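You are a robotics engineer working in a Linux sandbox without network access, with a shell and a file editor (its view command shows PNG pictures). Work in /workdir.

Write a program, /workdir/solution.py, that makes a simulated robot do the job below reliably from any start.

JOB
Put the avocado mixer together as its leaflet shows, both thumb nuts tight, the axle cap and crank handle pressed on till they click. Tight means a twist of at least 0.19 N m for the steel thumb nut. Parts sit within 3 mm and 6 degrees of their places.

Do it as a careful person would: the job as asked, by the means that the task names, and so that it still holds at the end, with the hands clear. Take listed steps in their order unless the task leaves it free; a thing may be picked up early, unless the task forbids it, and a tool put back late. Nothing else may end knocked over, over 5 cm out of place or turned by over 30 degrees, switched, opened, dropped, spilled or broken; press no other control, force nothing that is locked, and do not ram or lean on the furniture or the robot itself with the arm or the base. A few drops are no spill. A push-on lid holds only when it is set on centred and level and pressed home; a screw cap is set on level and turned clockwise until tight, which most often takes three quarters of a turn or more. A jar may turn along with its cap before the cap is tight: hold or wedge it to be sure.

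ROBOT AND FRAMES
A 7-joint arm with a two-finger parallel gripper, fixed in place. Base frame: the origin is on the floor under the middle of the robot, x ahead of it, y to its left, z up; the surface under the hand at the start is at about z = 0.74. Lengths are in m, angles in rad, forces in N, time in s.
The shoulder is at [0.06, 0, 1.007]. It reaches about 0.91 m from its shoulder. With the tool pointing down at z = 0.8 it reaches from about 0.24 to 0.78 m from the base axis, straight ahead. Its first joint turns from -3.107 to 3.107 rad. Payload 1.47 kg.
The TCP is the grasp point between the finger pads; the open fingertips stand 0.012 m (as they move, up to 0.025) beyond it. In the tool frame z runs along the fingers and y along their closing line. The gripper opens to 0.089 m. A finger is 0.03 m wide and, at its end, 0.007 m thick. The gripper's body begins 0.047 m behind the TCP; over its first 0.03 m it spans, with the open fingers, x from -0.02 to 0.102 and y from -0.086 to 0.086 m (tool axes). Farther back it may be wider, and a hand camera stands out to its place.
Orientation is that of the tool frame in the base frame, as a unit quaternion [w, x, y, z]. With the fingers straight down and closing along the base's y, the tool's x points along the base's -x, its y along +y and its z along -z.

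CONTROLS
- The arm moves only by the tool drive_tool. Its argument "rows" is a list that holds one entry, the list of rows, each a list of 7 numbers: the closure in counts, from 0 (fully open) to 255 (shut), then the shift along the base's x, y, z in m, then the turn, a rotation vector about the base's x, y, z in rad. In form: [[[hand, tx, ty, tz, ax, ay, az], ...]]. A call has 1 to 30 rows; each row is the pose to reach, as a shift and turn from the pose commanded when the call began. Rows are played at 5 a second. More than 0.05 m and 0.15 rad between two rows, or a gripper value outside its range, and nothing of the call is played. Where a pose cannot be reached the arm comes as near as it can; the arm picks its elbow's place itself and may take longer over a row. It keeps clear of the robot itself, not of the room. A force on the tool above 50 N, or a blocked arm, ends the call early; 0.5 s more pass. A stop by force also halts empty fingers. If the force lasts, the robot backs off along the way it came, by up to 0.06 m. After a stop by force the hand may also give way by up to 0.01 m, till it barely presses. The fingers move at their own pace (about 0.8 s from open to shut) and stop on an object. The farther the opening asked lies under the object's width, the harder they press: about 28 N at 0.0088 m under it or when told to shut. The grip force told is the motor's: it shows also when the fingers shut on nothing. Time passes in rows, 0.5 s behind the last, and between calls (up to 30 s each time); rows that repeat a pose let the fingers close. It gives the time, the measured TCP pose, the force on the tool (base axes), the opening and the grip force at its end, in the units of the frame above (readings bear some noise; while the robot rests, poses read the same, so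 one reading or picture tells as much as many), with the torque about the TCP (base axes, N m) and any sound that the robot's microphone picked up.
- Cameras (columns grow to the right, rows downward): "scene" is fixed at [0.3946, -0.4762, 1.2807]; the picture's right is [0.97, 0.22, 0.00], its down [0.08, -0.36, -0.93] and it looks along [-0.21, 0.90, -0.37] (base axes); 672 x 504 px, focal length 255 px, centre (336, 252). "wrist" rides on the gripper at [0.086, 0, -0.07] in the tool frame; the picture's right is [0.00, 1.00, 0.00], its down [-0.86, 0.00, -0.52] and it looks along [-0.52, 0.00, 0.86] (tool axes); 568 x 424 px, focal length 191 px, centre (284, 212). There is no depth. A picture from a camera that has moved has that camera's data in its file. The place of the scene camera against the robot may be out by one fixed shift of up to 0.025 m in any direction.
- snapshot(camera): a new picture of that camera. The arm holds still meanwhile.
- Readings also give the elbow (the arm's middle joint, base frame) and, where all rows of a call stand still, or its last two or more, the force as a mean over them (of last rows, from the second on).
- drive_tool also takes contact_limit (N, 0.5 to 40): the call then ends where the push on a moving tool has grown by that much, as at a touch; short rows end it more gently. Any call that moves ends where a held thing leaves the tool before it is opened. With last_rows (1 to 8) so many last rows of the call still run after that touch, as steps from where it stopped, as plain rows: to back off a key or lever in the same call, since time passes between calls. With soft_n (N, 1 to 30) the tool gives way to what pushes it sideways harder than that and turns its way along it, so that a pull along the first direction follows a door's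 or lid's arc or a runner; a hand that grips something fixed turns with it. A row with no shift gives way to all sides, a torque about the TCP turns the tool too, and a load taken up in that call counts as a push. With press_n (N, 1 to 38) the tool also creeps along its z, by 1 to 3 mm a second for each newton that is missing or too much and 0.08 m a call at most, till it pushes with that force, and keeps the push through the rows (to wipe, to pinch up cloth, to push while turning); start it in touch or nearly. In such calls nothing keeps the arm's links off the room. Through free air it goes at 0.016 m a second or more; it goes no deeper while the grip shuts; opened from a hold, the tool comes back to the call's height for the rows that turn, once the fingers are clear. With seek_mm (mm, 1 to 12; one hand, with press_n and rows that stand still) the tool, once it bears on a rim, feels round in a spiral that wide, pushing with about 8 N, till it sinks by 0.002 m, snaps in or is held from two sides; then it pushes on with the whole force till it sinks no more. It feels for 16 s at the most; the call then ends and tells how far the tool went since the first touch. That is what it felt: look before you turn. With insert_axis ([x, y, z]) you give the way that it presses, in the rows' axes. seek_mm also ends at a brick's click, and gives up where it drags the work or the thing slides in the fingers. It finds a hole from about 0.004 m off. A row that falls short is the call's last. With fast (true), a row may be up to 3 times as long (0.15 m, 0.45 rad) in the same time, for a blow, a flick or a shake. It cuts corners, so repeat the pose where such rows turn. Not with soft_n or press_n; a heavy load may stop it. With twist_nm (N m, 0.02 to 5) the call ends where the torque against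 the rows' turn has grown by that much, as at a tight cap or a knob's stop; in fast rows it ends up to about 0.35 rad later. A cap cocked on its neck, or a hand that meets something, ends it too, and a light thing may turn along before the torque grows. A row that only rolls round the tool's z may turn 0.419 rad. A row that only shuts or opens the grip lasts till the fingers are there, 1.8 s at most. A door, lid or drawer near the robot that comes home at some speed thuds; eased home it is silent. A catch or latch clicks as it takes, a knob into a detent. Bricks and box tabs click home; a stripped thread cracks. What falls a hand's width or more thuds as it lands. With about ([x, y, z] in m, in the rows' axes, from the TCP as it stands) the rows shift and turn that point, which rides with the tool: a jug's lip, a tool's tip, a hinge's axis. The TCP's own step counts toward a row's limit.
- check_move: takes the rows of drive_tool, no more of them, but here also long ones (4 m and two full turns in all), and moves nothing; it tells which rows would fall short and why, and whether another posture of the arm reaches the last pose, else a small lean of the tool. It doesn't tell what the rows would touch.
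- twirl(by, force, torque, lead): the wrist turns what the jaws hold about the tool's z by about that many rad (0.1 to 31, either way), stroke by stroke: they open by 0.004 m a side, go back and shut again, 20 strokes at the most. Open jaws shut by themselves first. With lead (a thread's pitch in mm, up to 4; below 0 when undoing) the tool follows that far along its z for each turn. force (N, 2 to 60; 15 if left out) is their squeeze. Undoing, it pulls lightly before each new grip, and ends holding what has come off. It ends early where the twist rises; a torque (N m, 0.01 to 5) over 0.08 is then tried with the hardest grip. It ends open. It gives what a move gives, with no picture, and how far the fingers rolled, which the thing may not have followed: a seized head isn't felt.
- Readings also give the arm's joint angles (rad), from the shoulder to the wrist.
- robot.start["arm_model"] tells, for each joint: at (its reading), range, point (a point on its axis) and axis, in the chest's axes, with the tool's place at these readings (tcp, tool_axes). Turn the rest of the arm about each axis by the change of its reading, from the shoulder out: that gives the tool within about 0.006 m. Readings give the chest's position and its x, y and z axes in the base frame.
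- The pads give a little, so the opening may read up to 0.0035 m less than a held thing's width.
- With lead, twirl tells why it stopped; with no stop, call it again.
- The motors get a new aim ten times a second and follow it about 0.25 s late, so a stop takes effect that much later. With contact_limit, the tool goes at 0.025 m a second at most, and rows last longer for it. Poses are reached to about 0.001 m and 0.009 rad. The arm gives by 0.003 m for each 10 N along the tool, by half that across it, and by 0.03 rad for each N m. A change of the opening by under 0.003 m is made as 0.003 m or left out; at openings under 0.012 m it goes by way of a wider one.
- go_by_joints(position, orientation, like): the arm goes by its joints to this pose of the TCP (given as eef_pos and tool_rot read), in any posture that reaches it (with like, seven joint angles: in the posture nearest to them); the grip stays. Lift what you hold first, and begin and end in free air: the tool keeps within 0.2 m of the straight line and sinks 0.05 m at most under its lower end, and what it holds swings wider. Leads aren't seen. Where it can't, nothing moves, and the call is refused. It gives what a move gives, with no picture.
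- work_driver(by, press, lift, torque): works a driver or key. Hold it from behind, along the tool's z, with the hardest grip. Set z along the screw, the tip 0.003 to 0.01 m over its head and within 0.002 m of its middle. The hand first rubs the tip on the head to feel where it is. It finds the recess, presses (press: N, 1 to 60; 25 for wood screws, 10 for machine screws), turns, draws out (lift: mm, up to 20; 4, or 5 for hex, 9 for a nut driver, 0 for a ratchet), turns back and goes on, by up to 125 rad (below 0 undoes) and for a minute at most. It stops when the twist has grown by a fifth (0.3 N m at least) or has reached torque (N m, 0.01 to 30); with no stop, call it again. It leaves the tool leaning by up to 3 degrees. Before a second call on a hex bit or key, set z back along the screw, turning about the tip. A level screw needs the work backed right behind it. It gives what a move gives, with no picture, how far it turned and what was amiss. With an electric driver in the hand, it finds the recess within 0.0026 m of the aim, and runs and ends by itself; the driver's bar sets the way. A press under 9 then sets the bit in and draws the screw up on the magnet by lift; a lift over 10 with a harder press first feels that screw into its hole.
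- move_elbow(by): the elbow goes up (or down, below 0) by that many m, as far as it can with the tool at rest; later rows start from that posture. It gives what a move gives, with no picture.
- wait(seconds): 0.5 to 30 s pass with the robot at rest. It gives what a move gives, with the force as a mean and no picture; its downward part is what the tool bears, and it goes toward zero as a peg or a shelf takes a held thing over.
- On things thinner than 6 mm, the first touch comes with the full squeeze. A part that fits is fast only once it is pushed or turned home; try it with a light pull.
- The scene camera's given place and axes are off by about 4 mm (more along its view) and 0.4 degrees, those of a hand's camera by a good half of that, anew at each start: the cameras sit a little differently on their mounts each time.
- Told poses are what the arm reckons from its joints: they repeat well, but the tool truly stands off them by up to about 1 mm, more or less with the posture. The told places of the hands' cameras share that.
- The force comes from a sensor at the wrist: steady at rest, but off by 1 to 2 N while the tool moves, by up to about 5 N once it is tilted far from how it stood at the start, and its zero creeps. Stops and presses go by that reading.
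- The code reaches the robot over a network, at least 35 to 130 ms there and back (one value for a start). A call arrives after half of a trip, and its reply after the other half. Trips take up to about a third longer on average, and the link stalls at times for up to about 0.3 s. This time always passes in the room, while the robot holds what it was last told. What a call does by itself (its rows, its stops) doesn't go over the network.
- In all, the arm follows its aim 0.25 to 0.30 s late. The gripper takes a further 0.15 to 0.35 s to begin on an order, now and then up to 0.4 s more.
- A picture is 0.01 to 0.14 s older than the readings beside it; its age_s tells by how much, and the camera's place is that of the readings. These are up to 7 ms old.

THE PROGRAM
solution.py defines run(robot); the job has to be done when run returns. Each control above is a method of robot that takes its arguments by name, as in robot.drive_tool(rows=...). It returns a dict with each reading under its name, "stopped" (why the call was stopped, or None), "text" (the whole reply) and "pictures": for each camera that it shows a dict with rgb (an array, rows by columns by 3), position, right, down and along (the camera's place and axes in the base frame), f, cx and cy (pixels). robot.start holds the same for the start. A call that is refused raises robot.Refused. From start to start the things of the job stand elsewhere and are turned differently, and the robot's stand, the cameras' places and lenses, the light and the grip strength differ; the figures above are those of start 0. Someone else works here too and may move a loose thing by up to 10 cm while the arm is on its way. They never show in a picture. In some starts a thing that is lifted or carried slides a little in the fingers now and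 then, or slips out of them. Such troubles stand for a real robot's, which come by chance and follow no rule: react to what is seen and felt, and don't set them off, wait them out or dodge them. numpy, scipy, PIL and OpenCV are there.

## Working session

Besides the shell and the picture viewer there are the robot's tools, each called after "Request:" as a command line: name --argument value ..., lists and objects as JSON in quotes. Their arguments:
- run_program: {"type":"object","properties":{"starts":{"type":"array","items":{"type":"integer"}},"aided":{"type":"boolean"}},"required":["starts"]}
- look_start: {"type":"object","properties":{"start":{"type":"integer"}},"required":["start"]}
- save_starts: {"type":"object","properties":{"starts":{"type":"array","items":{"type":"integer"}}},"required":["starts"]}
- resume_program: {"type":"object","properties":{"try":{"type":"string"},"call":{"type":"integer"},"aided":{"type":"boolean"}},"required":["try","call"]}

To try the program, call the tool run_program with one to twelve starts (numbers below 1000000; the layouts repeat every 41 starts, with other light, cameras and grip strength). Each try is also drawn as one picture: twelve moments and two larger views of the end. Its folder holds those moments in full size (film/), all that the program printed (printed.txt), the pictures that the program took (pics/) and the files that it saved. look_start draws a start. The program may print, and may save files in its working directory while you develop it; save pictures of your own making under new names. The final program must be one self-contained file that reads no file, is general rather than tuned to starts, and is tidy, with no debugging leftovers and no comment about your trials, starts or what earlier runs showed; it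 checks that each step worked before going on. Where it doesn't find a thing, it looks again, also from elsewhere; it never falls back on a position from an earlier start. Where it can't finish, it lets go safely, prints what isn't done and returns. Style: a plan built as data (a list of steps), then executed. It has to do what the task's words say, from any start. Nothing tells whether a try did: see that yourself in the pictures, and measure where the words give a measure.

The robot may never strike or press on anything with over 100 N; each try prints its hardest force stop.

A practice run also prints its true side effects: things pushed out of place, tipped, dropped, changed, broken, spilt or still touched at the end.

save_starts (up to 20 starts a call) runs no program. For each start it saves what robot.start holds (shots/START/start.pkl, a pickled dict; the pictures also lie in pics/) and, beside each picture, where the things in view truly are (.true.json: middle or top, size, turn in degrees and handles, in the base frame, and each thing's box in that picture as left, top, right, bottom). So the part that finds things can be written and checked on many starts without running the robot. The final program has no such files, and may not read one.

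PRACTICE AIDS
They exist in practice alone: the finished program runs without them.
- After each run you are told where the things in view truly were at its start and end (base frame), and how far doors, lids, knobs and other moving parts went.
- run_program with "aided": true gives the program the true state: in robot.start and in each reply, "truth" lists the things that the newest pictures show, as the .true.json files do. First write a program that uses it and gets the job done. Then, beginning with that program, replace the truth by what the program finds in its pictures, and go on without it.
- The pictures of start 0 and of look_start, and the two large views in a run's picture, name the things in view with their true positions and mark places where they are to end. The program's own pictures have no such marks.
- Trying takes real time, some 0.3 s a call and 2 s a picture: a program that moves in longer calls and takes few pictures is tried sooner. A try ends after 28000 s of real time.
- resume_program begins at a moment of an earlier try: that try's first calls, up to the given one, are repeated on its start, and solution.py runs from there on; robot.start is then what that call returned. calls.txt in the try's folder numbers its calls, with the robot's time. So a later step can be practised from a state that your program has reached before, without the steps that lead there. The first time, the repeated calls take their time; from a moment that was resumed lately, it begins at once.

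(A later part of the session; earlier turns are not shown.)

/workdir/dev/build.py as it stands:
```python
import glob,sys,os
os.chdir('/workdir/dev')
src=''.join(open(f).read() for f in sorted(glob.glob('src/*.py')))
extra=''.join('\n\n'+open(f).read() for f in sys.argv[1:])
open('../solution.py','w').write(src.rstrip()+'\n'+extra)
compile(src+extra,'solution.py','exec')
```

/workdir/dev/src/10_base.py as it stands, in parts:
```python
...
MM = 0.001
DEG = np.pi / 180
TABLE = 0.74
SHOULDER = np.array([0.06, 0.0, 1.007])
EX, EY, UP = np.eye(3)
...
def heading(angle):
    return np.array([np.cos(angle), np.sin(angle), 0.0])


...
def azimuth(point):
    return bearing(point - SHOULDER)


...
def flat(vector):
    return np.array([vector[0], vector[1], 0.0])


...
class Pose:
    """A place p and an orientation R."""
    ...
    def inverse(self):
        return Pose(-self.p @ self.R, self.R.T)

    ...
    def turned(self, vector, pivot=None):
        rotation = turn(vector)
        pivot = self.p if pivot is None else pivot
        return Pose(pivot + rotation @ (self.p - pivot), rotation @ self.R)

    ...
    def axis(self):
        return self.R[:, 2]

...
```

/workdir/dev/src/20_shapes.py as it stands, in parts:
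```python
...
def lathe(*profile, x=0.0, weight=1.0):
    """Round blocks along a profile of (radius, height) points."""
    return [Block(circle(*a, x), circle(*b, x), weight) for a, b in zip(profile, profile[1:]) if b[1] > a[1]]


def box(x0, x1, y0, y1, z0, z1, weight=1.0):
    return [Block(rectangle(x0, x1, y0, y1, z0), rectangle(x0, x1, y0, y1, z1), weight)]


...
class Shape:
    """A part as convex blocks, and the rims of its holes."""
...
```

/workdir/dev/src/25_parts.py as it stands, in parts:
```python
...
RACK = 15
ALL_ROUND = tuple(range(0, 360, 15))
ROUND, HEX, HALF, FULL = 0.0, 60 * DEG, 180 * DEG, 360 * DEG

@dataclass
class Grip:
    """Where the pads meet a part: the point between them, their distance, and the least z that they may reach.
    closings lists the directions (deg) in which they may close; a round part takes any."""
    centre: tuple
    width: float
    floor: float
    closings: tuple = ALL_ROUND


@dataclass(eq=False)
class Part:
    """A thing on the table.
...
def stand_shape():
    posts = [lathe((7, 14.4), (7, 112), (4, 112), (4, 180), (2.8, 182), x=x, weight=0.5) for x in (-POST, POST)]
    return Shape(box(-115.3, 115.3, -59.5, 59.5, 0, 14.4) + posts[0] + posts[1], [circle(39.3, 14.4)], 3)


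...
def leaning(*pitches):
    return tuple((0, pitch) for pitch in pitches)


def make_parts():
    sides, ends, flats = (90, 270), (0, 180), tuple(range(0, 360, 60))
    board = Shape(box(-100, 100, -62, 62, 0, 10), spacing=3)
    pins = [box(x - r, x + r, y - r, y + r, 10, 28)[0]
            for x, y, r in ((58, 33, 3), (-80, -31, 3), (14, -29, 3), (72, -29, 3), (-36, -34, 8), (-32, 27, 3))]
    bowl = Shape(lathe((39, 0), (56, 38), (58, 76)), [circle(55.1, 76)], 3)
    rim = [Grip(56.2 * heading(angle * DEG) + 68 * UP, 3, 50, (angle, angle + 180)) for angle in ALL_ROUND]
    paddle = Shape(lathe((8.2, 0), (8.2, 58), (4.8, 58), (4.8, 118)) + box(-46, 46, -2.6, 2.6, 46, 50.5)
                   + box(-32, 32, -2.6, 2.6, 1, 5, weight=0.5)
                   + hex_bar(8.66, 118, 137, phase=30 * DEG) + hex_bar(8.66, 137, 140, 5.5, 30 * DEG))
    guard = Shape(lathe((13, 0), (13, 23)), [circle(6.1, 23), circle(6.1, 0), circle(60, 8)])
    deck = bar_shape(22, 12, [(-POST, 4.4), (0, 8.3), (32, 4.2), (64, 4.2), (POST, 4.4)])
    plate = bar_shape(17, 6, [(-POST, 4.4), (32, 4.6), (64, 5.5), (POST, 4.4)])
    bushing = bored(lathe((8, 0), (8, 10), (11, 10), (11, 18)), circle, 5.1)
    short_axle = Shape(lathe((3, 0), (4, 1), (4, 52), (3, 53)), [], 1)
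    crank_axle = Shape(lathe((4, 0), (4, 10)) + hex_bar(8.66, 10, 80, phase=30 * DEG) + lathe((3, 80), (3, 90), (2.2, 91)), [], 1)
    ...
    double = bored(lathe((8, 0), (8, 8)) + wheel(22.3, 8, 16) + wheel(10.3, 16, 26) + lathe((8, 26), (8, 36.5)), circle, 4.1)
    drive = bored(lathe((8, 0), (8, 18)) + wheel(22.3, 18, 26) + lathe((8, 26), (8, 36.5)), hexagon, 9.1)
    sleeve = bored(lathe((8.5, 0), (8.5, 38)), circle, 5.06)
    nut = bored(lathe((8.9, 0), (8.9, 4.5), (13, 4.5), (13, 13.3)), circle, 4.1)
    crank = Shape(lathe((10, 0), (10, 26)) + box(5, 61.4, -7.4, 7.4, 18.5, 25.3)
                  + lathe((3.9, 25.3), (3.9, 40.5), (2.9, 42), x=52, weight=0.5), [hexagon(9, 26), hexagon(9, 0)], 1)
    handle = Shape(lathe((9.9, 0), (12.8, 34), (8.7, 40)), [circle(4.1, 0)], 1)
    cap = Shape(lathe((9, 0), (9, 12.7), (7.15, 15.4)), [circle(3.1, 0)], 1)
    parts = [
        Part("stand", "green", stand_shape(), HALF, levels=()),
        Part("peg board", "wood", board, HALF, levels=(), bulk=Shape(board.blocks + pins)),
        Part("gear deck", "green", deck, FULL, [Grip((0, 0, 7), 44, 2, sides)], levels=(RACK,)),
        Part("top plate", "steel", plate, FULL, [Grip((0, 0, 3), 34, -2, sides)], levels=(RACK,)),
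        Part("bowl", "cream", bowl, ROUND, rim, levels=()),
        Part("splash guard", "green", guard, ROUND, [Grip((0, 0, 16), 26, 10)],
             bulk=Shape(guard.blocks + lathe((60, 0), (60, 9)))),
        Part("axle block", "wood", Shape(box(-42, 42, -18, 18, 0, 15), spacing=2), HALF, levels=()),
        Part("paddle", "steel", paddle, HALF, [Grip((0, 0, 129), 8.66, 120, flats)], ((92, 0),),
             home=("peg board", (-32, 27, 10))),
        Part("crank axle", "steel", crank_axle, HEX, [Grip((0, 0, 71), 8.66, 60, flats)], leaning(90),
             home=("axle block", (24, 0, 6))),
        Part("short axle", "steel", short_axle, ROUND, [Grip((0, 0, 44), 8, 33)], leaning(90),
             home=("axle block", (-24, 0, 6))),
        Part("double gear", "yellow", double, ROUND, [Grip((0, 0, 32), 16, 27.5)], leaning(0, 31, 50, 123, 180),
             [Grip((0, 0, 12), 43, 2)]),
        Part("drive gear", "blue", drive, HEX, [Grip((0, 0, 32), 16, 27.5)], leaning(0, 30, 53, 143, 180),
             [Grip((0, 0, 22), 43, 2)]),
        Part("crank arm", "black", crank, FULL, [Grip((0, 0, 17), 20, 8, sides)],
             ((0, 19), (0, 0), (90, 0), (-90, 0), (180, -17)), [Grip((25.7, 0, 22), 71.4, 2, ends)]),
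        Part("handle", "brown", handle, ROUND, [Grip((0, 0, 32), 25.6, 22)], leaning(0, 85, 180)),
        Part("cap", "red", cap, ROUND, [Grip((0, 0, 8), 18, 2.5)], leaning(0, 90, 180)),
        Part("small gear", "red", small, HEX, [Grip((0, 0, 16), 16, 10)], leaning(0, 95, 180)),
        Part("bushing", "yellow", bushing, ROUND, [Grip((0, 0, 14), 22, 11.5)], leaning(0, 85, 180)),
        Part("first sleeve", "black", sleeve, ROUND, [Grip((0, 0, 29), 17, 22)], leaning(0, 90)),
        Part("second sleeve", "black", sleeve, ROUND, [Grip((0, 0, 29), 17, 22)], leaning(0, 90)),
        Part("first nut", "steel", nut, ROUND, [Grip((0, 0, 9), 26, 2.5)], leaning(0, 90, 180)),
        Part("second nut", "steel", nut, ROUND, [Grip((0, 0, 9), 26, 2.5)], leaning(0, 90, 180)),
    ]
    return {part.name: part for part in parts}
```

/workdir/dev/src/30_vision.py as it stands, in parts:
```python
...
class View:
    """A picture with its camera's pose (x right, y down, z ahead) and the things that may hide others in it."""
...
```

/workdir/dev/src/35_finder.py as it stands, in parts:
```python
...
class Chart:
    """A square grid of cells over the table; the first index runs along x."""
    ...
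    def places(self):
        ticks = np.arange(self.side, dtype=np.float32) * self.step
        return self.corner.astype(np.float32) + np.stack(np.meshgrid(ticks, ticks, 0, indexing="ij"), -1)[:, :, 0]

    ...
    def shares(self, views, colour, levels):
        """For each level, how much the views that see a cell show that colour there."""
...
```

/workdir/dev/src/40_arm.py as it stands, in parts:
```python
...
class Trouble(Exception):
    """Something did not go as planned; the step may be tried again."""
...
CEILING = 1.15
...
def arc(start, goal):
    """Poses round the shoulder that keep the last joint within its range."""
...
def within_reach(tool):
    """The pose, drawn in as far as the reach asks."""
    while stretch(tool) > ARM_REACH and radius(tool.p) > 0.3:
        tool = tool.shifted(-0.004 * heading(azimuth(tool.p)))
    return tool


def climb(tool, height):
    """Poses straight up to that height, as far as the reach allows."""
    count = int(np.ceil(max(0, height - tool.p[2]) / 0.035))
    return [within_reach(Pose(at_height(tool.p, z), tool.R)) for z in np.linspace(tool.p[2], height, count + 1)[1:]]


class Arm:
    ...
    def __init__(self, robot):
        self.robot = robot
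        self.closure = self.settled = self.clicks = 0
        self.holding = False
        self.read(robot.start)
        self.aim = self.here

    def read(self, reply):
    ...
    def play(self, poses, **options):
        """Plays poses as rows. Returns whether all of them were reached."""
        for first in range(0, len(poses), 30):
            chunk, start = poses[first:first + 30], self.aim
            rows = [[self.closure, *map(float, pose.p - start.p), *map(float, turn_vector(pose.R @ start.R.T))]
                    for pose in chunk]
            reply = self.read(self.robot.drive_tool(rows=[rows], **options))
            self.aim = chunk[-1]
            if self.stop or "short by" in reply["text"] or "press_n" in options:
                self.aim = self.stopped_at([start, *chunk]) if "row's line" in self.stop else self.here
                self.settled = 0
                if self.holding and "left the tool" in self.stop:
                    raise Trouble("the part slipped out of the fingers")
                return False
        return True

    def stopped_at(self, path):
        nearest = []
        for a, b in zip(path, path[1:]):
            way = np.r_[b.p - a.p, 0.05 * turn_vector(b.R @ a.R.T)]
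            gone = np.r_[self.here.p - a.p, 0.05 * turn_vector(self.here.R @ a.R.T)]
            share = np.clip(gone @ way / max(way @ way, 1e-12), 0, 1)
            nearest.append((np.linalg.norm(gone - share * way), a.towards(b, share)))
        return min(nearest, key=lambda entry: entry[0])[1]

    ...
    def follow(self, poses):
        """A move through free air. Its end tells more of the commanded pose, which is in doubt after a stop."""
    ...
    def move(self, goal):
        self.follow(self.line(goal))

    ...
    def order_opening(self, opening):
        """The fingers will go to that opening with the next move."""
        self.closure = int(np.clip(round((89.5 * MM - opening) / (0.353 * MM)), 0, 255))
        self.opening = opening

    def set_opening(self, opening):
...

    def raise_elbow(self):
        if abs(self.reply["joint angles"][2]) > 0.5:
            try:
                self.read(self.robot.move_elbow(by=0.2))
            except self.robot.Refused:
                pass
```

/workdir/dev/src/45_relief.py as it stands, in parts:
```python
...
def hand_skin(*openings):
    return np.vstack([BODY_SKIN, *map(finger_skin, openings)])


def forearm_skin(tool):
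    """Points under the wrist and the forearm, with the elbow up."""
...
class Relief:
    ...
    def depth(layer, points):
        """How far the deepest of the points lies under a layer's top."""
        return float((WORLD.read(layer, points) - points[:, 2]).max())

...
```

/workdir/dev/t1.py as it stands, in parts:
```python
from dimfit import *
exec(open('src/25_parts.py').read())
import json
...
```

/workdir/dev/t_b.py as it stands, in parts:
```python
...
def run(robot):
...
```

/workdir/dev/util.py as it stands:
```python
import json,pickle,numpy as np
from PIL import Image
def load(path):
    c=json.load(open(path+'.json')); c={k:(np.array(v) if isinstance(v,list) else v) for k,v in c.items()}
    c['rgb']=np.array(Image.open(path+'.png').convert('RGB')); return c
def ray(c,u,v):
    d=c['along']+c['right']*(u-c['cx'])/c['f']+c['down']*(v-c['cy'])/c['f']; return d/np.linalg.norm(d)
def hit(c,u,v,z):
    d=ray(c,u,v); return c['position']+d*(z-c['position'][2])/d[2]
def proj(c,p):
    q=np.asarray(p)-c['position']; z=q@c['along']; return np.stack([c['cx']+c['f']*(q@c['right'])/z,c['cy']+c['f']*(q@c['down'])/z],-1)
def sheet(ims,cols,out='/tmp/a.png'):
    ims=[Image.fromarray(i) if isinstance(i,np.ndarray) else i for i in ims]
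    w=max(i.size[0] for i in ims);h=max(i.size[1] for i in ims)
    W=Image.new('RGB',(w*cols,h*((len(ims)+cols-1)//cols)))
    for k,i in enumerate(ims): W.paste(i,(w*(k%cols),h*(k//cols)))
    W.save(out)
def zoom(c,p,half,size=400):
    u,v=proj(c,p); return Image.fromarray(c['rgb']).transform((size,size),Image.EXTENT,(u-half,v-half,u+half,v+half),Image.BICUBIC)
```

```bash
cd /workdir/dev; cat lay.py; ls /tmp/bench*.pkl; for r in 007 008; do echo "== $r"; awk '/^def run/{p=1} p' ../runs/${r}_start0/solution.py | cut -c1-220; cut -c1-170 ../runs/${r}_start0/printed.txt | head -24; done; python - <<'E'
import pickle,numpy as np
for s in range(20):
    d=pickle.load(open(f'/workdir/shots/{s}/start.pkl','rb'))
    print(s,d['eef_pos'],d['tool_rot'],d['joint angles'], d['chest position'] if 'chest position' in d else '')
print(d.keys())
E
```

```text
import json,glob,numpy as np,cv2,sys
from util import sheet
ims=[]
for s in range(20):
    T={}
    for f in glob.glob(f'/workdir/shots/{s}/pics/*.true.json'):
        for t in json.load(open(f))['things']: T[(t['name'],tuple(t['centre']))]=t
    im=np.full((400,400,3),255,np.uint8); S=330
    P=lambda x,y:(int(130+(x-.06)*S*1.0),int(330-y*S))
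    for r in (.6,.68): cv2.circle(im,P(.06,0),int(r*S),(200,200,200),1)
    cv2.circle(im,P(.06,0),4,(0,0,0),-1)
    col={'stand':(0,140,0),'deck':(0,200,0),'plate':(180,180,120),'bowl':(150,150,150),'guard':(100,200,255),'paddle':(255,0,255),'double':(230,200,0),'drive':(0,0,255),'crank arm':(0,0,0),'small':(255,0,0)}
    out=''
    for t in T.values():
        c=next((v for k,v in col.items() if k in t['name']),(120,80,40)); x,y,z=t['centre']; a=np.radians(t['yaw']); L,W=t['size'][:2]
        if abs(L-W)<.003: cv2.circle(im,P(x,y),max(1,int(L/2*S)),c,1)
        else: cv2.polylines(im,[np.array([P(x+i*L/2*np.cos(a)-j*W/2*np.sin(a),y+i*L/2*np.sin(a)+j*W/2*np.cos(a)) for i,j in((1,1),(1,-1),(-1,-1),(-1,1))])],True,c,1)
        if 'stand' in t['name']:
            cv2.circle(im,P(x+.1*np.cos(a),y+.1*np.sin(a)),3,c,-1)
            out='%.2f %.2f %.2f'%tuple(np.hypot(x-.06+k*.1*np.cos(a),y+k*.1*np.sin(a)) for k in(-1,0,1))
    cv2.putText(im,f'{s}: {out}',(5,390),0,.5,(0,0,0)); ims.append(im)
sheet(ims,5)
/tmp/bench1.pkl
/tmp/bench11.pkl
/tmp/bench16.pkl
/tmp/bench2.pkl
/tmp/bench3.pkl
/tmp/bench4.pkl
/tmp/bench5.pkl
/tmp/bench8.pkl
== 007
def run(robot):
    a=Arm(robot)
    p=np.array([0.36,0.19,0.86]); psi=az(p)+1.5
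    a.travel([*p[:2],1.0],psi); a.go(p,down(psi))
    p0=a.p.copy(); C=np.zeros(3)
    def st(d,n=1,hold=0,**k):
        nonlocal C
        d=np.array(d,float)/1000; rows=[[a.g,*(d*(i+1)/n),0,0,0] for i in range(n)]; rows+=[rows[-1]]*hold
        a.take(robot.drive_tool(rows=[rows],**k)); C=C+d
        print('cmd',(C*1000).round(1),'err',((a.p-p0-C)*1000).round(1),a.q,a.o['time_s'])
    for i in range(12): st([.2,0,0])
    print('back')
    for i in range(8): st([-.3,0,0])
    print('updown')
    for i in range(3): st([0,0,10]); st([0,0,-10])
    print('slow')
    for i in range(2): st([0,0,10],10); st([0,0,-10],10)
    print('hold')
    for i in range(2): st([0,0,10],1,8); st([0,0,-10],1,8)
    print('contact')
    for i in range(2): st([0,0,10],contact_limit=5); st([0,0,-10],contact_limit=5)
    print('z steps')
    for i in range(8): st([0,0,-2])
    print('wait'); a.take(robot.wait(seconds=3)); print(((a.p-p0-C)*1000).round(1),a.o['wrist_force'])
    print('soft')
    for i in range(2): st([0,0,10],soft_n=3); st([0,0,-10],soft_n=3)
    for g in (0,100,200,255):
        a.go([0.33,0.17,.785],down(psi),g=g)
        o=a.go([0.33,0.17,.74],contact_limit=4,step=0.005); print(g,o['gripper_width'],a.p,o['wrist_force'],o['stopped'])
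        o=a.take(robot.wait(seconds=1)); print(a.p,o['wrist_force'])
        if g==0: print(o['text'])
        a.take(robot.drive_tool(rows=[[[g,0,0,0.01,0,0,0]]])); print(a.p)
        a.go(a.p+[0,0,.02])
    a.go([*a.p[:2],1.0],g=0)
    post=np.array([0.415,0.445,0.9])-0.1*hd(np.radians(-59))
    psi=np.radians(-59+180)
    a.travel([*post[:2],1.0],psi); a.go([*post[:2],0.885],down(psi)); a.go(a.p,g=255); a.go(a.p); print(a.o['gripper_width'],a.o['wrist_force'])
    for i in range(4):
        a.go(a.p+0.02*hd(np.radians(115)),step=0.004); print(a.p,a.o['wrist_force'],a.o['ft_torque'])
    a.go(a.p,g=0); a.go(a.p+[0,0,.12])
cmd [0.2 0.  0. ] err [-0.4 -0.7 -0.2] [ 1.463 -0.339 -0.908  2.594 -0.374  0.794 -1.215] 6.0
cmd [0.4 0.  0. ] err [-0.7 -0.6 -0.2] [ 1.463 -0.339 -0.908  2.594 -0.374  0.794 -1.215] 6.8
cmd [0.6 0.  0. ] err [-0.8 -0.6 -0.2] [ 1.463 -0.339 -0.908  2.594 -0.374  0.794 -1.215] 7.5
cmd [0.8 0.  0. ] err [-1.1 -0.6 -0.2] [ 1.463 -0.339 -0.908  2.594 -0.374  0.794 -1.215] 8.3
cmd [1. 0. 0.] err [-0.1 -0.5  0. ] [ 1.464 -0.335 -0.911  2.59  -0.37   0.794 -1.218] 9.1
cmd [1.2 0.  0. ] err [-0.4 -0.5  0. ] [ 1.464 -0.335 -0.911  2.59  -0.37   0.794 -1.218] 9.9
cmd [1.4 0.  0. ] err [-0.6 -0.5  0. ] [ 1.464 -0.335 -0.911  2.59  -0.37   0.794 -1.218] 10.6
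cmd [1.6 0.  0. ] err [-0.8 -0.5  0. ] [ 1.464 -0.335 -0.911  2.59  -0.37   0.794 -1.218] 11.4
cmd [1.8 0.  0. ] err [-1.  -0.5  0. ] [ 1.464 -0.335 -0.911  2.59  -0.37   0.794 -1.218] 12.2
cmd [2. 0. 0.] err [-0.2 -0.3 -0.1] [ 1.466 -0.33  -0.913  2.587 -0.367  0.792 -1.222] 13.0
cmd [2.2 0.  0. ] err [-0.5 -0.4 -0.2] [ 1.466 -0.33  -0.913  2.588 -0.367  0.792 -1.222] 13.8
cmd [2.4 0.  0. ] err [-0.7 -0.4 -0.2] [ 1.466 -0.33  -0.913  2.588 -0.367  0.792 -1.222] 14.6
back
cmd [2.1 0.  0. ] err [-0.4 -0.4 -0.2] [ 1.466 -0.33  -0.913  2.588 -0.367  0.792 -1.222] 15.3
cmd [1.8 0.  0. ] err [-0.1 -0.4 -0.2] [ 1.466 -0.33  -0.913  2.588 -0.367  0.792 -1.222] 16.1
cmd [1.5 0.  0. ] err [-0.7 -0.6 -0.3] [ 1.464 -0.335 -0.909  2.592 -0.37   0.794 -1.218] 16.9
cmd [1.2 0.  0. ] err [-0.4 -0.4 -0.2] [ 1.464 -0.335 -0.911  2.59  -0.37   0.794 -1.218] 17.7
cmd [0.9 0.  0. ] err [-0.1 -0.4 -0.2] [ 1.464 -0.335 -0.911  2.59  -0.37   0.794 -1.218] 18.5
cmd [0.6 0.  0. ] err [ 0.2 -0.4 -0.2] [ 1.464 -0.335 -0.911  2.59  -0.37   0.794 -1.218] 19.2
cmd [0.3 0.  0. ] err [-0.3 -0.8 -0.3] [ 1.461 -0.339 -0.908  2.594 -0.372  0.794 -1.215] 20.0
cmd [0. 0. 0.] err [ 0.1 -0.8 -0.2] [ 1.461 -0.339 -0.908  2.594 -0.372  0.794 -1.215] 20.8
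updown
cmd [ 0.  0. 10.] err [-0.3 -0.7  0.2] [ 1.445 -0.368 -0.883  2.581 -0.382  0.834 -1.204] 21.6
cmd [0. 0. 0.] err [-0.2 -0.9  0. ] [ 1.457 -0.337 -0.902  2.594 -0.368  0.796 -1.218] 22.4
== 008
def run(robot):
    a=Arm(robot)
    p=np.array([0.345,-0.25,1.12]); 
    for psi,g in ((0.22,0),(0.22-np.pi/2,0),(0.22-np.pi/2,130),(0.22-np.pi/2,215)):
        a.travel(p,psi); a.go(p,down(psi),g=g); a.go(p,down(psi)); robot.snapshot(camera='scene'); print(a.p,a.o['tool_rot'],a.o['gripper_width'])
[ 0.3459 -0.2507  1.1201] [0.0, 0.994, 0.109, -0.001] 0.0888
[ 0.3458 -0.2506  1.1201] [0.001, 0.78, -0.625, 0.0] 0.0888
[ 0.3455 -0.2505  1.1195] [0.001, 0.78, -0.625, 0.0] 0.0432
[ 0.345  -0.2494  1.1204] [0.001, 0.78, -0.625, 0.0] 0.014
0 [0.4545, 0.0889, 1.0438] [0.0, 0.0, 1.0, 0.0] [1.635, -0.707, -1.049, 2.044, -0.599, 1.511, -2.389] [-0.0, -0.0, 1.0072]
1 [0.3982, 0.3024, 1.0382] [0.0, 0.0, 1.0, 0.0] [0.723, -0.087, 0.007, 1.932, 0.0, 1.295, -2.414] [-0.0, -0.0, 1.007]
2 [0.3924, 0.2064, 1.0439] [0.0, 0.001, 1.0, 0.0] [0.97, -0.319, -0.358, 2.122, -0.113, 1.321, -2.48] [0.0001, 0.0, 1.0071]
3 [0.4729, 0.2479, 1.0043] [0.0, 0.0, 1.0, -0.001] [0.391, 0.017, 0.152, 1.913, -0.003, 1.211, -2.597] [0.0001, -0.0, 1.007]
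4 [0.4612, 0.0366, 1.007] [0.0, 0.0, 1.0, 0.0] [1.555, -0.799, -1.105, 2.131, -0.698, 1.473, -2.45] [0.0002, -0.0, 1.0069]
5 [0.4511, -0.1043, 1.0224] [-0.002, -0.002, 1.0, -0.002] [-1.758, -0.82, 1.093, 2.084, 0.703, 1.529, 2.265] [0.0001, 0.0, 1.0071]
6 [0.2512, 0.3133, 1.0465] [0.0, 0.0, 1.0, -0.001] [1.028, -0.38, -0.003, 2.189, -0.002, 1.335, -2.117] [0.0, -0.0, 1.0071]
7 [0.4273, 0.1783, 0.9991] [0.0, 0.0, 1.0, -0.001] [1.237, -0.302, -0.707, 2.18, -0.211, 1.203, -2.512] [0.0003, 0.0002, 1.0069]
8 [0.493, 0.0252, 1.0312] [0.002, 0.0, 1.0, 0.0] [1.564, -0.632, -1.182, 1.988, -0.585, 1.447, -2.599] [0.0, 0.0001, 1.007]
9 [0.4614, 0.0341, 1.0137] [0.0, 0.0, 1.0, 0.0] [1.552, -0.801, -1.094, 2.115, -0.695, 1.492, -2.457] [-0.0001, 0.0, 1.007]
10 [0.1721, 0.3993, 1.0264] [0.0, 0.0, 1.0, 0.0] [1.281, -0.215, 0.016, 2.098, 0.003, 1.26, -1.848] [0.0, -0.0, 1.0069]
11 [0.4042, 0.349, 1.0338] [0.0, 0.001, 1.0, 0.0] [0.787, 0.038, 0.005, 1.805, 0.0, 1.3, -2.347] [-0.0001, -0.0001, 1.0069]
12 [0.2692, 0.2754, 0.9894] [-0.001, 0.001, 1.0, 0.0] [0.92, -0.436, 0.002, 2.398, 0.002, 1.182, -2.22] [0.0, 0.0003, 1.0069]
13 [0.3766, -0.1071, 1.0718] [0.0, 0.0, 1.0, -0.001] [-1.611, -0.895, 0.805, 2.155, 0.6, 1.676, 2.18] [-0.0003, 0.0001, 1.007]
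14 [0.4432, -0.1342, 1.0583] [0.0, 0.0, 1.0, 0.0] [-1.801, -0.737, 1.047, 1.995, 0.621, 1.573, 2.251] [0.0, 0.0001, 1.007]
15 [0.2911, 0.2207, 0.9967] [0.0, 0.0, 1.0, 0.0] [0.806, -0.538, -0.037, 2.452, -0.019, 1.229, -2.36] [0.0, 0.0002, 1.007]
16 [0.3473, 0.2607, 0.9967] [0.0, 0.0, 1.0, 0.0] [0.773, -0.291, -0.031, 2.253, -0.01, 1.18, -2.395] [0.0001, 0.0002, 1.0071]
17 [0.3927, 0.3326, 1.0206] [-0.001, 0.0, 1.0, 0.0] [0.74, -0.024, 0.044, 1.915, 0.003, 1.253, -2.36] [-0.0001, -0.0, 1.0071]
18 [0.4239, -0.0048, 1.0047] [0.0, -0.001, 1.0, -0.001] [1.363, -0.916, -0.99, 2.248, -0.728, 1.529, -2.489] [0.0, -0.0001, 1.0071]
19 [0.4044, 0.1424, 1.0634] [-0.001, 0.001, 1.0, 0.0] [1.297, -0.508, -0.707, 2.11, -0.323, 1.44, -2.438] [0.0, 0.0001, 1.0073]
dict_keys(['stopped', 'text', 'time_s', 'eef_pos', 'tool_rot', 'wrist_force', 'ft_torque', 'gripper_width', 'gripper_force', 'joint angles', 'elbow', 'chest position', 'chest axes', 'pictures', 'arm_model'])
```

```bash
cd /workdir/dev; python tb.py 1 4 5 11 16 2 3 8 2>&1 | tail -20
```

```text
1 25s  small gear e3 tilt 180/0 yaw -180/-107; second nut e472 tilt 81/0 yaw -62/-16;
4 27s 
5 27s  gear deck e7 tilt 1/0 yaw -50/-50; bushing e1 tilt 180/0 yaw -180/69;
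11 27s  crank arm e7 tilt 17/28 yaw 9/9;
16 29s  top plate e7 tilt 4/0 yaw -3/-3; small gear e4 tilt 84/97 yaw -113/-99;
2 29s  paddle e7 tilt 0/0 yaw -45/-45; second nut e155 tilt 0/0 yaw 0/-60;
3 29s  paddle e7 tilt 0/0 yaw -42/-42; first nut e102 tilt 0/0 yaw 0/-152;
8 24s  first nut e99 tilt 0/0 yaw 0/-97;
```

View /tmp/a.png

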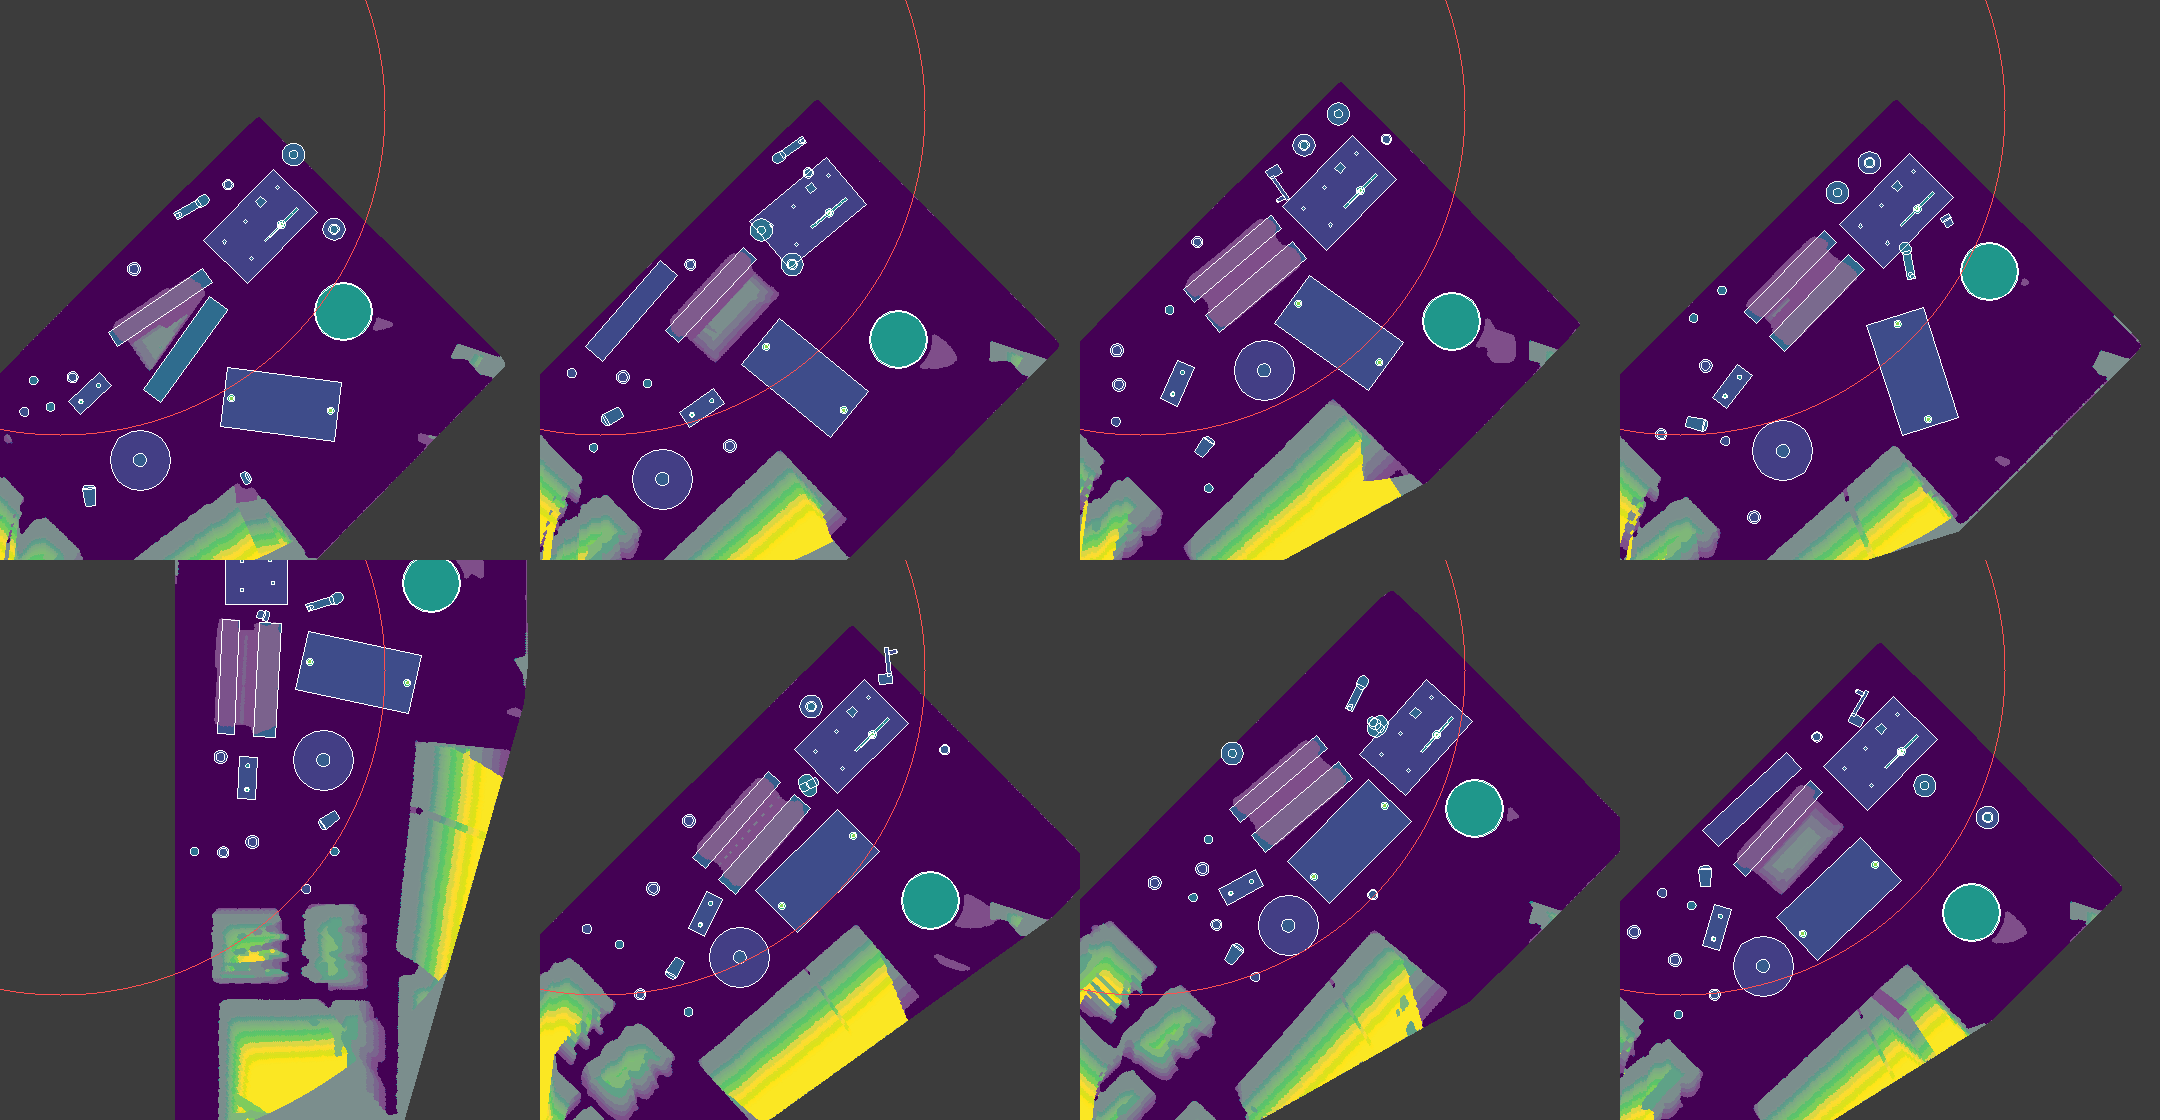

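```bash
cd /workdir/dev
python - <<'E'
import re
p='src/25_parts.py'; s=open(p).read()
old=s[s.index('@dataclass\nclass Grip'):s.index('@dataclass(eq=False)\nclass Part')]
new='''@dataclass
class Grip:
    """Where the pads meet a part: along a line through the point at, from one z to another, and so far apart.
    closings lists the directions (deg) in which they may close. wall is the slope (deg) of a thin wall that they pinch."""
    span: tuple
    width: float
    closings: tuple = ALL_ROUND
    at: tuple = (0, 0)
    wall: float = 0


'''
s=s.replace(old,new)
s=s.replace('''    rim = [Grip(56.2 * heading(angle * DEG) + 68 * UP, 3, 50, (angle, angle + 180)) for angle in ALL_ROUND]
''','''    rim = [Grip((53, 76), 3, (angle, angle + 180), 55 * heading(angle * DEG)[:2], 3) for angle in ALL_ROUND]
''')
a=s.index('    parts = [\n'); b=s.index('    return {part.name')
s=s[:a]+'''    parts = [
        Part("stand", "green", stand_shape(), HALF, levels=()),
        Part("peg board", "wood", board, HALF, levels=(), bulk=Shape(board.blocks + pins)),
        Part("gear deck", "green", deck, FULL, [Grip((2, 12), 44, sides, (x, 0)) for x in (0, -35, 35)], levels=(RACK,)),
        Part("top plate", "steel", plate, FULL, [Grip((-2, 6), 34, sides, (x, 0)) for x in (0, -35)], levels=(RACK,)),
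        Part("bowl", "cream", bowl, ROUND, rim, levels=()),
        Part("splash guard", "green", guard, ROUND, [Grip((10.5, 23), 26)],
             bulk=Shape(guard.blocks + lathe((60, 0), (60, 9)))),
        Part("axle block", "wood", Shape(box(-42, 42, -18, 18, 0, 15), spacing=2), HALF, levels=()),
        Part("paddle", "steel", paddle, HALF, [Grip((120, 137), 8.66, flats)], ((92, 0),),
             home=("peg board", (-32, 27, 10))),
        Part("crank axle", "steel", crank_axle, HEX, [Grip((60, 80), 8.66, flats)], leaning(90),
             home=("axle block", (24, 0, 6))),
        Part("short axle", "steel", short_axle, ROUND, [Grip((33, 52), 8)], leaning(90),
             home=("axle block", (-24, 0, 6))),
        Part("double gear", "yellow", double, ROUND, [Grip((27.5, 36.5), 16)], leaning(0, 31, 50, 123, 180),
             [Grip((8, 16), 44.6)]),
        Part("drive gear", "blue", drive, HEX, [Grip((27.5, 36.5), 16)], leaning(0, 30, 53, 143, 180),
             [Grip((18, 26), 44.6)]),
        Part("crank arm", "black", crank, FULL, [Grip((8, 26), 20, sides)],
             ((0, 19), (0, 0), (90, 0), (-90, 0), (180, -17)), [Grip((16, 26), 71.4, ends, (25.7, 0))]),
        Part("handle", "brown", handle, ROUND, [Grip((25, 37), 25.6)], leaning(0, 85, 180)),
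        Part("cap", "red", cap, ROUND, [Grip((2.5, 12.7), 18)], leaning(0, 90, 180)),
        Part("small gear", "red", small, HEX, [Grip((10, 21), 16)], leaning(0, 95, 180), [Grip((0, 8), 20.6)]),
        Part("bushing", "yellow", bushing, ROUND, [Grip((11.5, 18), 22)], leaning(0, 85, 180)),
        Part("first sleeve", "black", sleeve, ROUND, [Grip((22, 38), 17)], leaning(0, 90)),
        Part("second sleeve", "black", sleeve, ROUND, [Grip((22, 38), 17)], leaning(0, 90)),
        Part("first nut", "steel", nut, ROUND, [Grip((3.5, 13.3), 26)], leaning(0, 90, 180)),
        Part("second nut", "steel", nut, ROUND, [Grip((3.5, 13.3), 26)], leaning(0, 90, 180)),
    ]
'''+s[b:]
open(p,'w').write(s)

p='src/40_arm.py'; s=open(p).read()
s=s.replace('''        self.closure = self.settled = self.clicks = 0
        self.holding = False
''','''        self.closure = self.settled = self.clicks = self.held_width = 0
''')
s=s.replace('''            self.aim = chunk[-1]
            if self.stop or "short by" in reply["text"] or "press_n" in options:
                self.aim = self.stopped_at([start, *chunk]) if "row's line" in self.stop else self.here
                self.settled = 0
                if self.holding and "left the tool" in self.stop:
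                    raise Trouble("the part slipped out of the fingers")
                return False
        return True
''','''            self.aim = chunk[-1]
            ended = bool(self.stop or "short by" in reply["text"] or "press_n" in options)
            if ended:
                self.aim = self.stopped_at([start, *chunk]) if "row's line" in self.stop else self.here
                self.settled = 0
            self.check_grip()
            if ended:
                return False
        return True

    def check_grip(self):
        if self.held_width and "left the tool" in self.stop:
            self.opening = self.robot.wait(seconds=1.0)["gripper_width"]
        if self.opening < self.held_width - 2.5 * MM:
            self.held_width = 0
            raise Trouble("it slipped out of the fingers")
''')
s=s.replace('''        """The fingers will go to that opening with the next move."""
        self.closure = int(np.clip(round((89.5 * MM - opening) / (0.353 * MM)), 0, 255))
        self.opening = opening
''','''        """The fingers will go to that opening with the next move."""
        self.closure = int(np.clip(round((89.5 * MM - opening) / (0.353 * MM)), 0, 255))
        self.opening, self.held_width = opening, 0
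''')
s=s.replace('''    def raise_elbow(self):''','''    def unwind(self):
        """Rolls the hand away from the end of the last joint's range."""
        last = self.reply["joint angles"][6]
        if abs(last) > 2:
            self.move(self.aim.turned(UP * np.sign(last)))

    def raise_elbow(self):''')
open(p,'w').write(s)
E
cat > src/55_pilot.py <<'E'


class Pilot:
    """Takes the hand, and the part in it, over all that stands on the table."""

    def __init__(self, arm, bench):
        self.arm, self.bench = arm, bench
        self.part = self.grasp = self.hold = None

    def carry(self, part, grasp=None, hold=None):
        """Notes the part in the fingers, or None, with its grasp and its pose in the tool frame."""
        self.part, self.grasp, self.hold = part, grasp, hold
        self.arm.held_width = self.arm.opening if part else 0

    def skin(self):
        return np.vstack([hand_skin(self.arm.opening)] + ([self.hold(self.part.bulk.skin)] if self.part else []))

    def clear_height(self, poses):
        relief, skin = self.bench.relief(), self.skin()
        return max(pose.p[2] + relief.depth(relief.wide, np.vstack([pose(skin), forearm_skin(pose)])) for pose in poses) + 12 * MM

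    def route(self, goal):
        """The way up to a safe height and round to the goal, and the way down to it."""
        start = self.arm.aim
        height = min(start.p[2], goal.p[2])
        if np.linalg.norm(flat(goal.p - start.p)) > 0.15 and not self.part:
            height = max(height, TABLE + 0.2)
        up, down = [start], [goal]
        for _ in range(2):
            height = min(max(height, self.clear_height([up[-1]] + arc(up[-1], down[-1]))), CEILING)
            up, down = [start] + climb(start, height), [goal] + climb(goal, height)
        return up[1:] + [within_reach(pose) for pose in arc(up[-1], down[-1])], down[-2::-1]

    def go(self, goal):
        across, down = self.route(goal)
        self.arm.follow(across + down)

    def go_over(self, goal):
        self.arm.follow(self.route(goal)[0])
        self.arm.raise_elbow()
E
cat > /tmp/fd.py <<'E'
from tf import *
def first_direction(views):
    chart = Chart(SHOULDER, 0.9, 0.01)
    green, table = (cv2.blur(chart.shares(views, colour, [TABLE + 0.01])[0], (size, size)) for colour, size in (("green", 15), ("table", 41)))
    return azimuth(chart.places().reshape(-1, 3)[np.argmax(green * table)])
for s in range(20):
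    d=pickle.load(open(f'/workdir/shots/{s}/start.pkl','rb'))
    V=[View(p) for p in d['pictures'].values()]
    T=[t for f in glob.glob(f'/workdir/shots/{s}/pics/*.true.json') for t in json.load(open(f))['things'] if 'stand' in t['name']]
    w,x,y,z=d['tool_rot']; here=Pose(d['eef_pos'],Rotation.from_quat([x,y,z,w]).as_matrix()); m=here.inverse()@View(d['pictures']['wrist']).told
    print(s,'%.0f'%(first_direction(V)/DEG),'%.0f'%(azimuth(np.array(T[0]['centre']))/DEG) if T else '',(m.p/MM).round(0),m.axis.round(2),d['pictures']['wrist']['f'],d['pictures']['wrist']['rgb'].shape)
E
cp /tmp/fd.py fd.py; python fd.py
```

```text
0 54 51 [ 86.  -0. -71.] [-0.52 -0.    0.86] 190.6 (424, 568, 3)
1 35 37 [ 86.   0. -71.] [-0.52  0.    0.86] 190.6 (424, 568, 3)
2 49 47 [ 86.   0. -71.] [-0.52 -0.    0.86] 190.6 (424, 568, 3)
3 50 51 [ 86.  -1. -71.] [-0.52  0.    0.86] 190.6 (424, 568, 3)
4 39 37 [ 86.   1. -71.] [-0.52 -0.    0.86] 190.6 (424, 568, 3)
5 42 42 [ 87.   0. -70.] [-0.52  0.    0.86] 190.6 (424, 568, 3)
6 42 44 [ 86.  -0. -71.] [-0.52  0.    0.86] 190.6 (424, 568, 3)
7 40 38 [ 86.   0. -71.] [-0.52  0.    0.86] 190.6 (424, 568, 3)
8 36 35 [ 85.   0. -71.] [-0.52  0.    0.86] 190.6 (424, 568, 3)
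9 48 49 [ 85.  -1. -71.] [-0.52 -0.    0.86] 190.6 (424, 568, 3)
10 42 45 [ 85.  -0. -71.] [-0.52 -0.    0.86] 190.6 (424, 568, 3)
11 41 42 [ 86.   0. -71.] [-0.52  0.    0.86] 190.6 (424, 568, 3)
12 37 40 [ 86.  -0. -71.] [-0.52  0.    0.86] 190.6 (424, 568, 3)
13 39 38 [ 86.   0. -71.] [-0.52 -0.    0.86] 190.6 (424, 568, 3)
14 51 50 [ 85.   0. -71.] [-0.52 -0.    0.86] 190.6 (424, 568, 3)
15 29 32 [ 85.   0. -71.] [-0.52 -0.    0.86] 190.6 (424, 568, 3)
16 91 90 [ 86.   1. -71.] [-0.52  0.    0.86] 190.6 (424, 568, 3)
17 33 34 [ 86.  -1. -71.] [-0.52 -0.    0.86] 190.6 (424, 568, 3)
18 47 46 [ 86.   0. -71.] [-0.52 -0.    0.86] 190.6 (424, 568, 3)
19 40 42 [ 86.  -0. -71.] [-0.52  0.    0.86] 190.6 (424, 568, 3)
```

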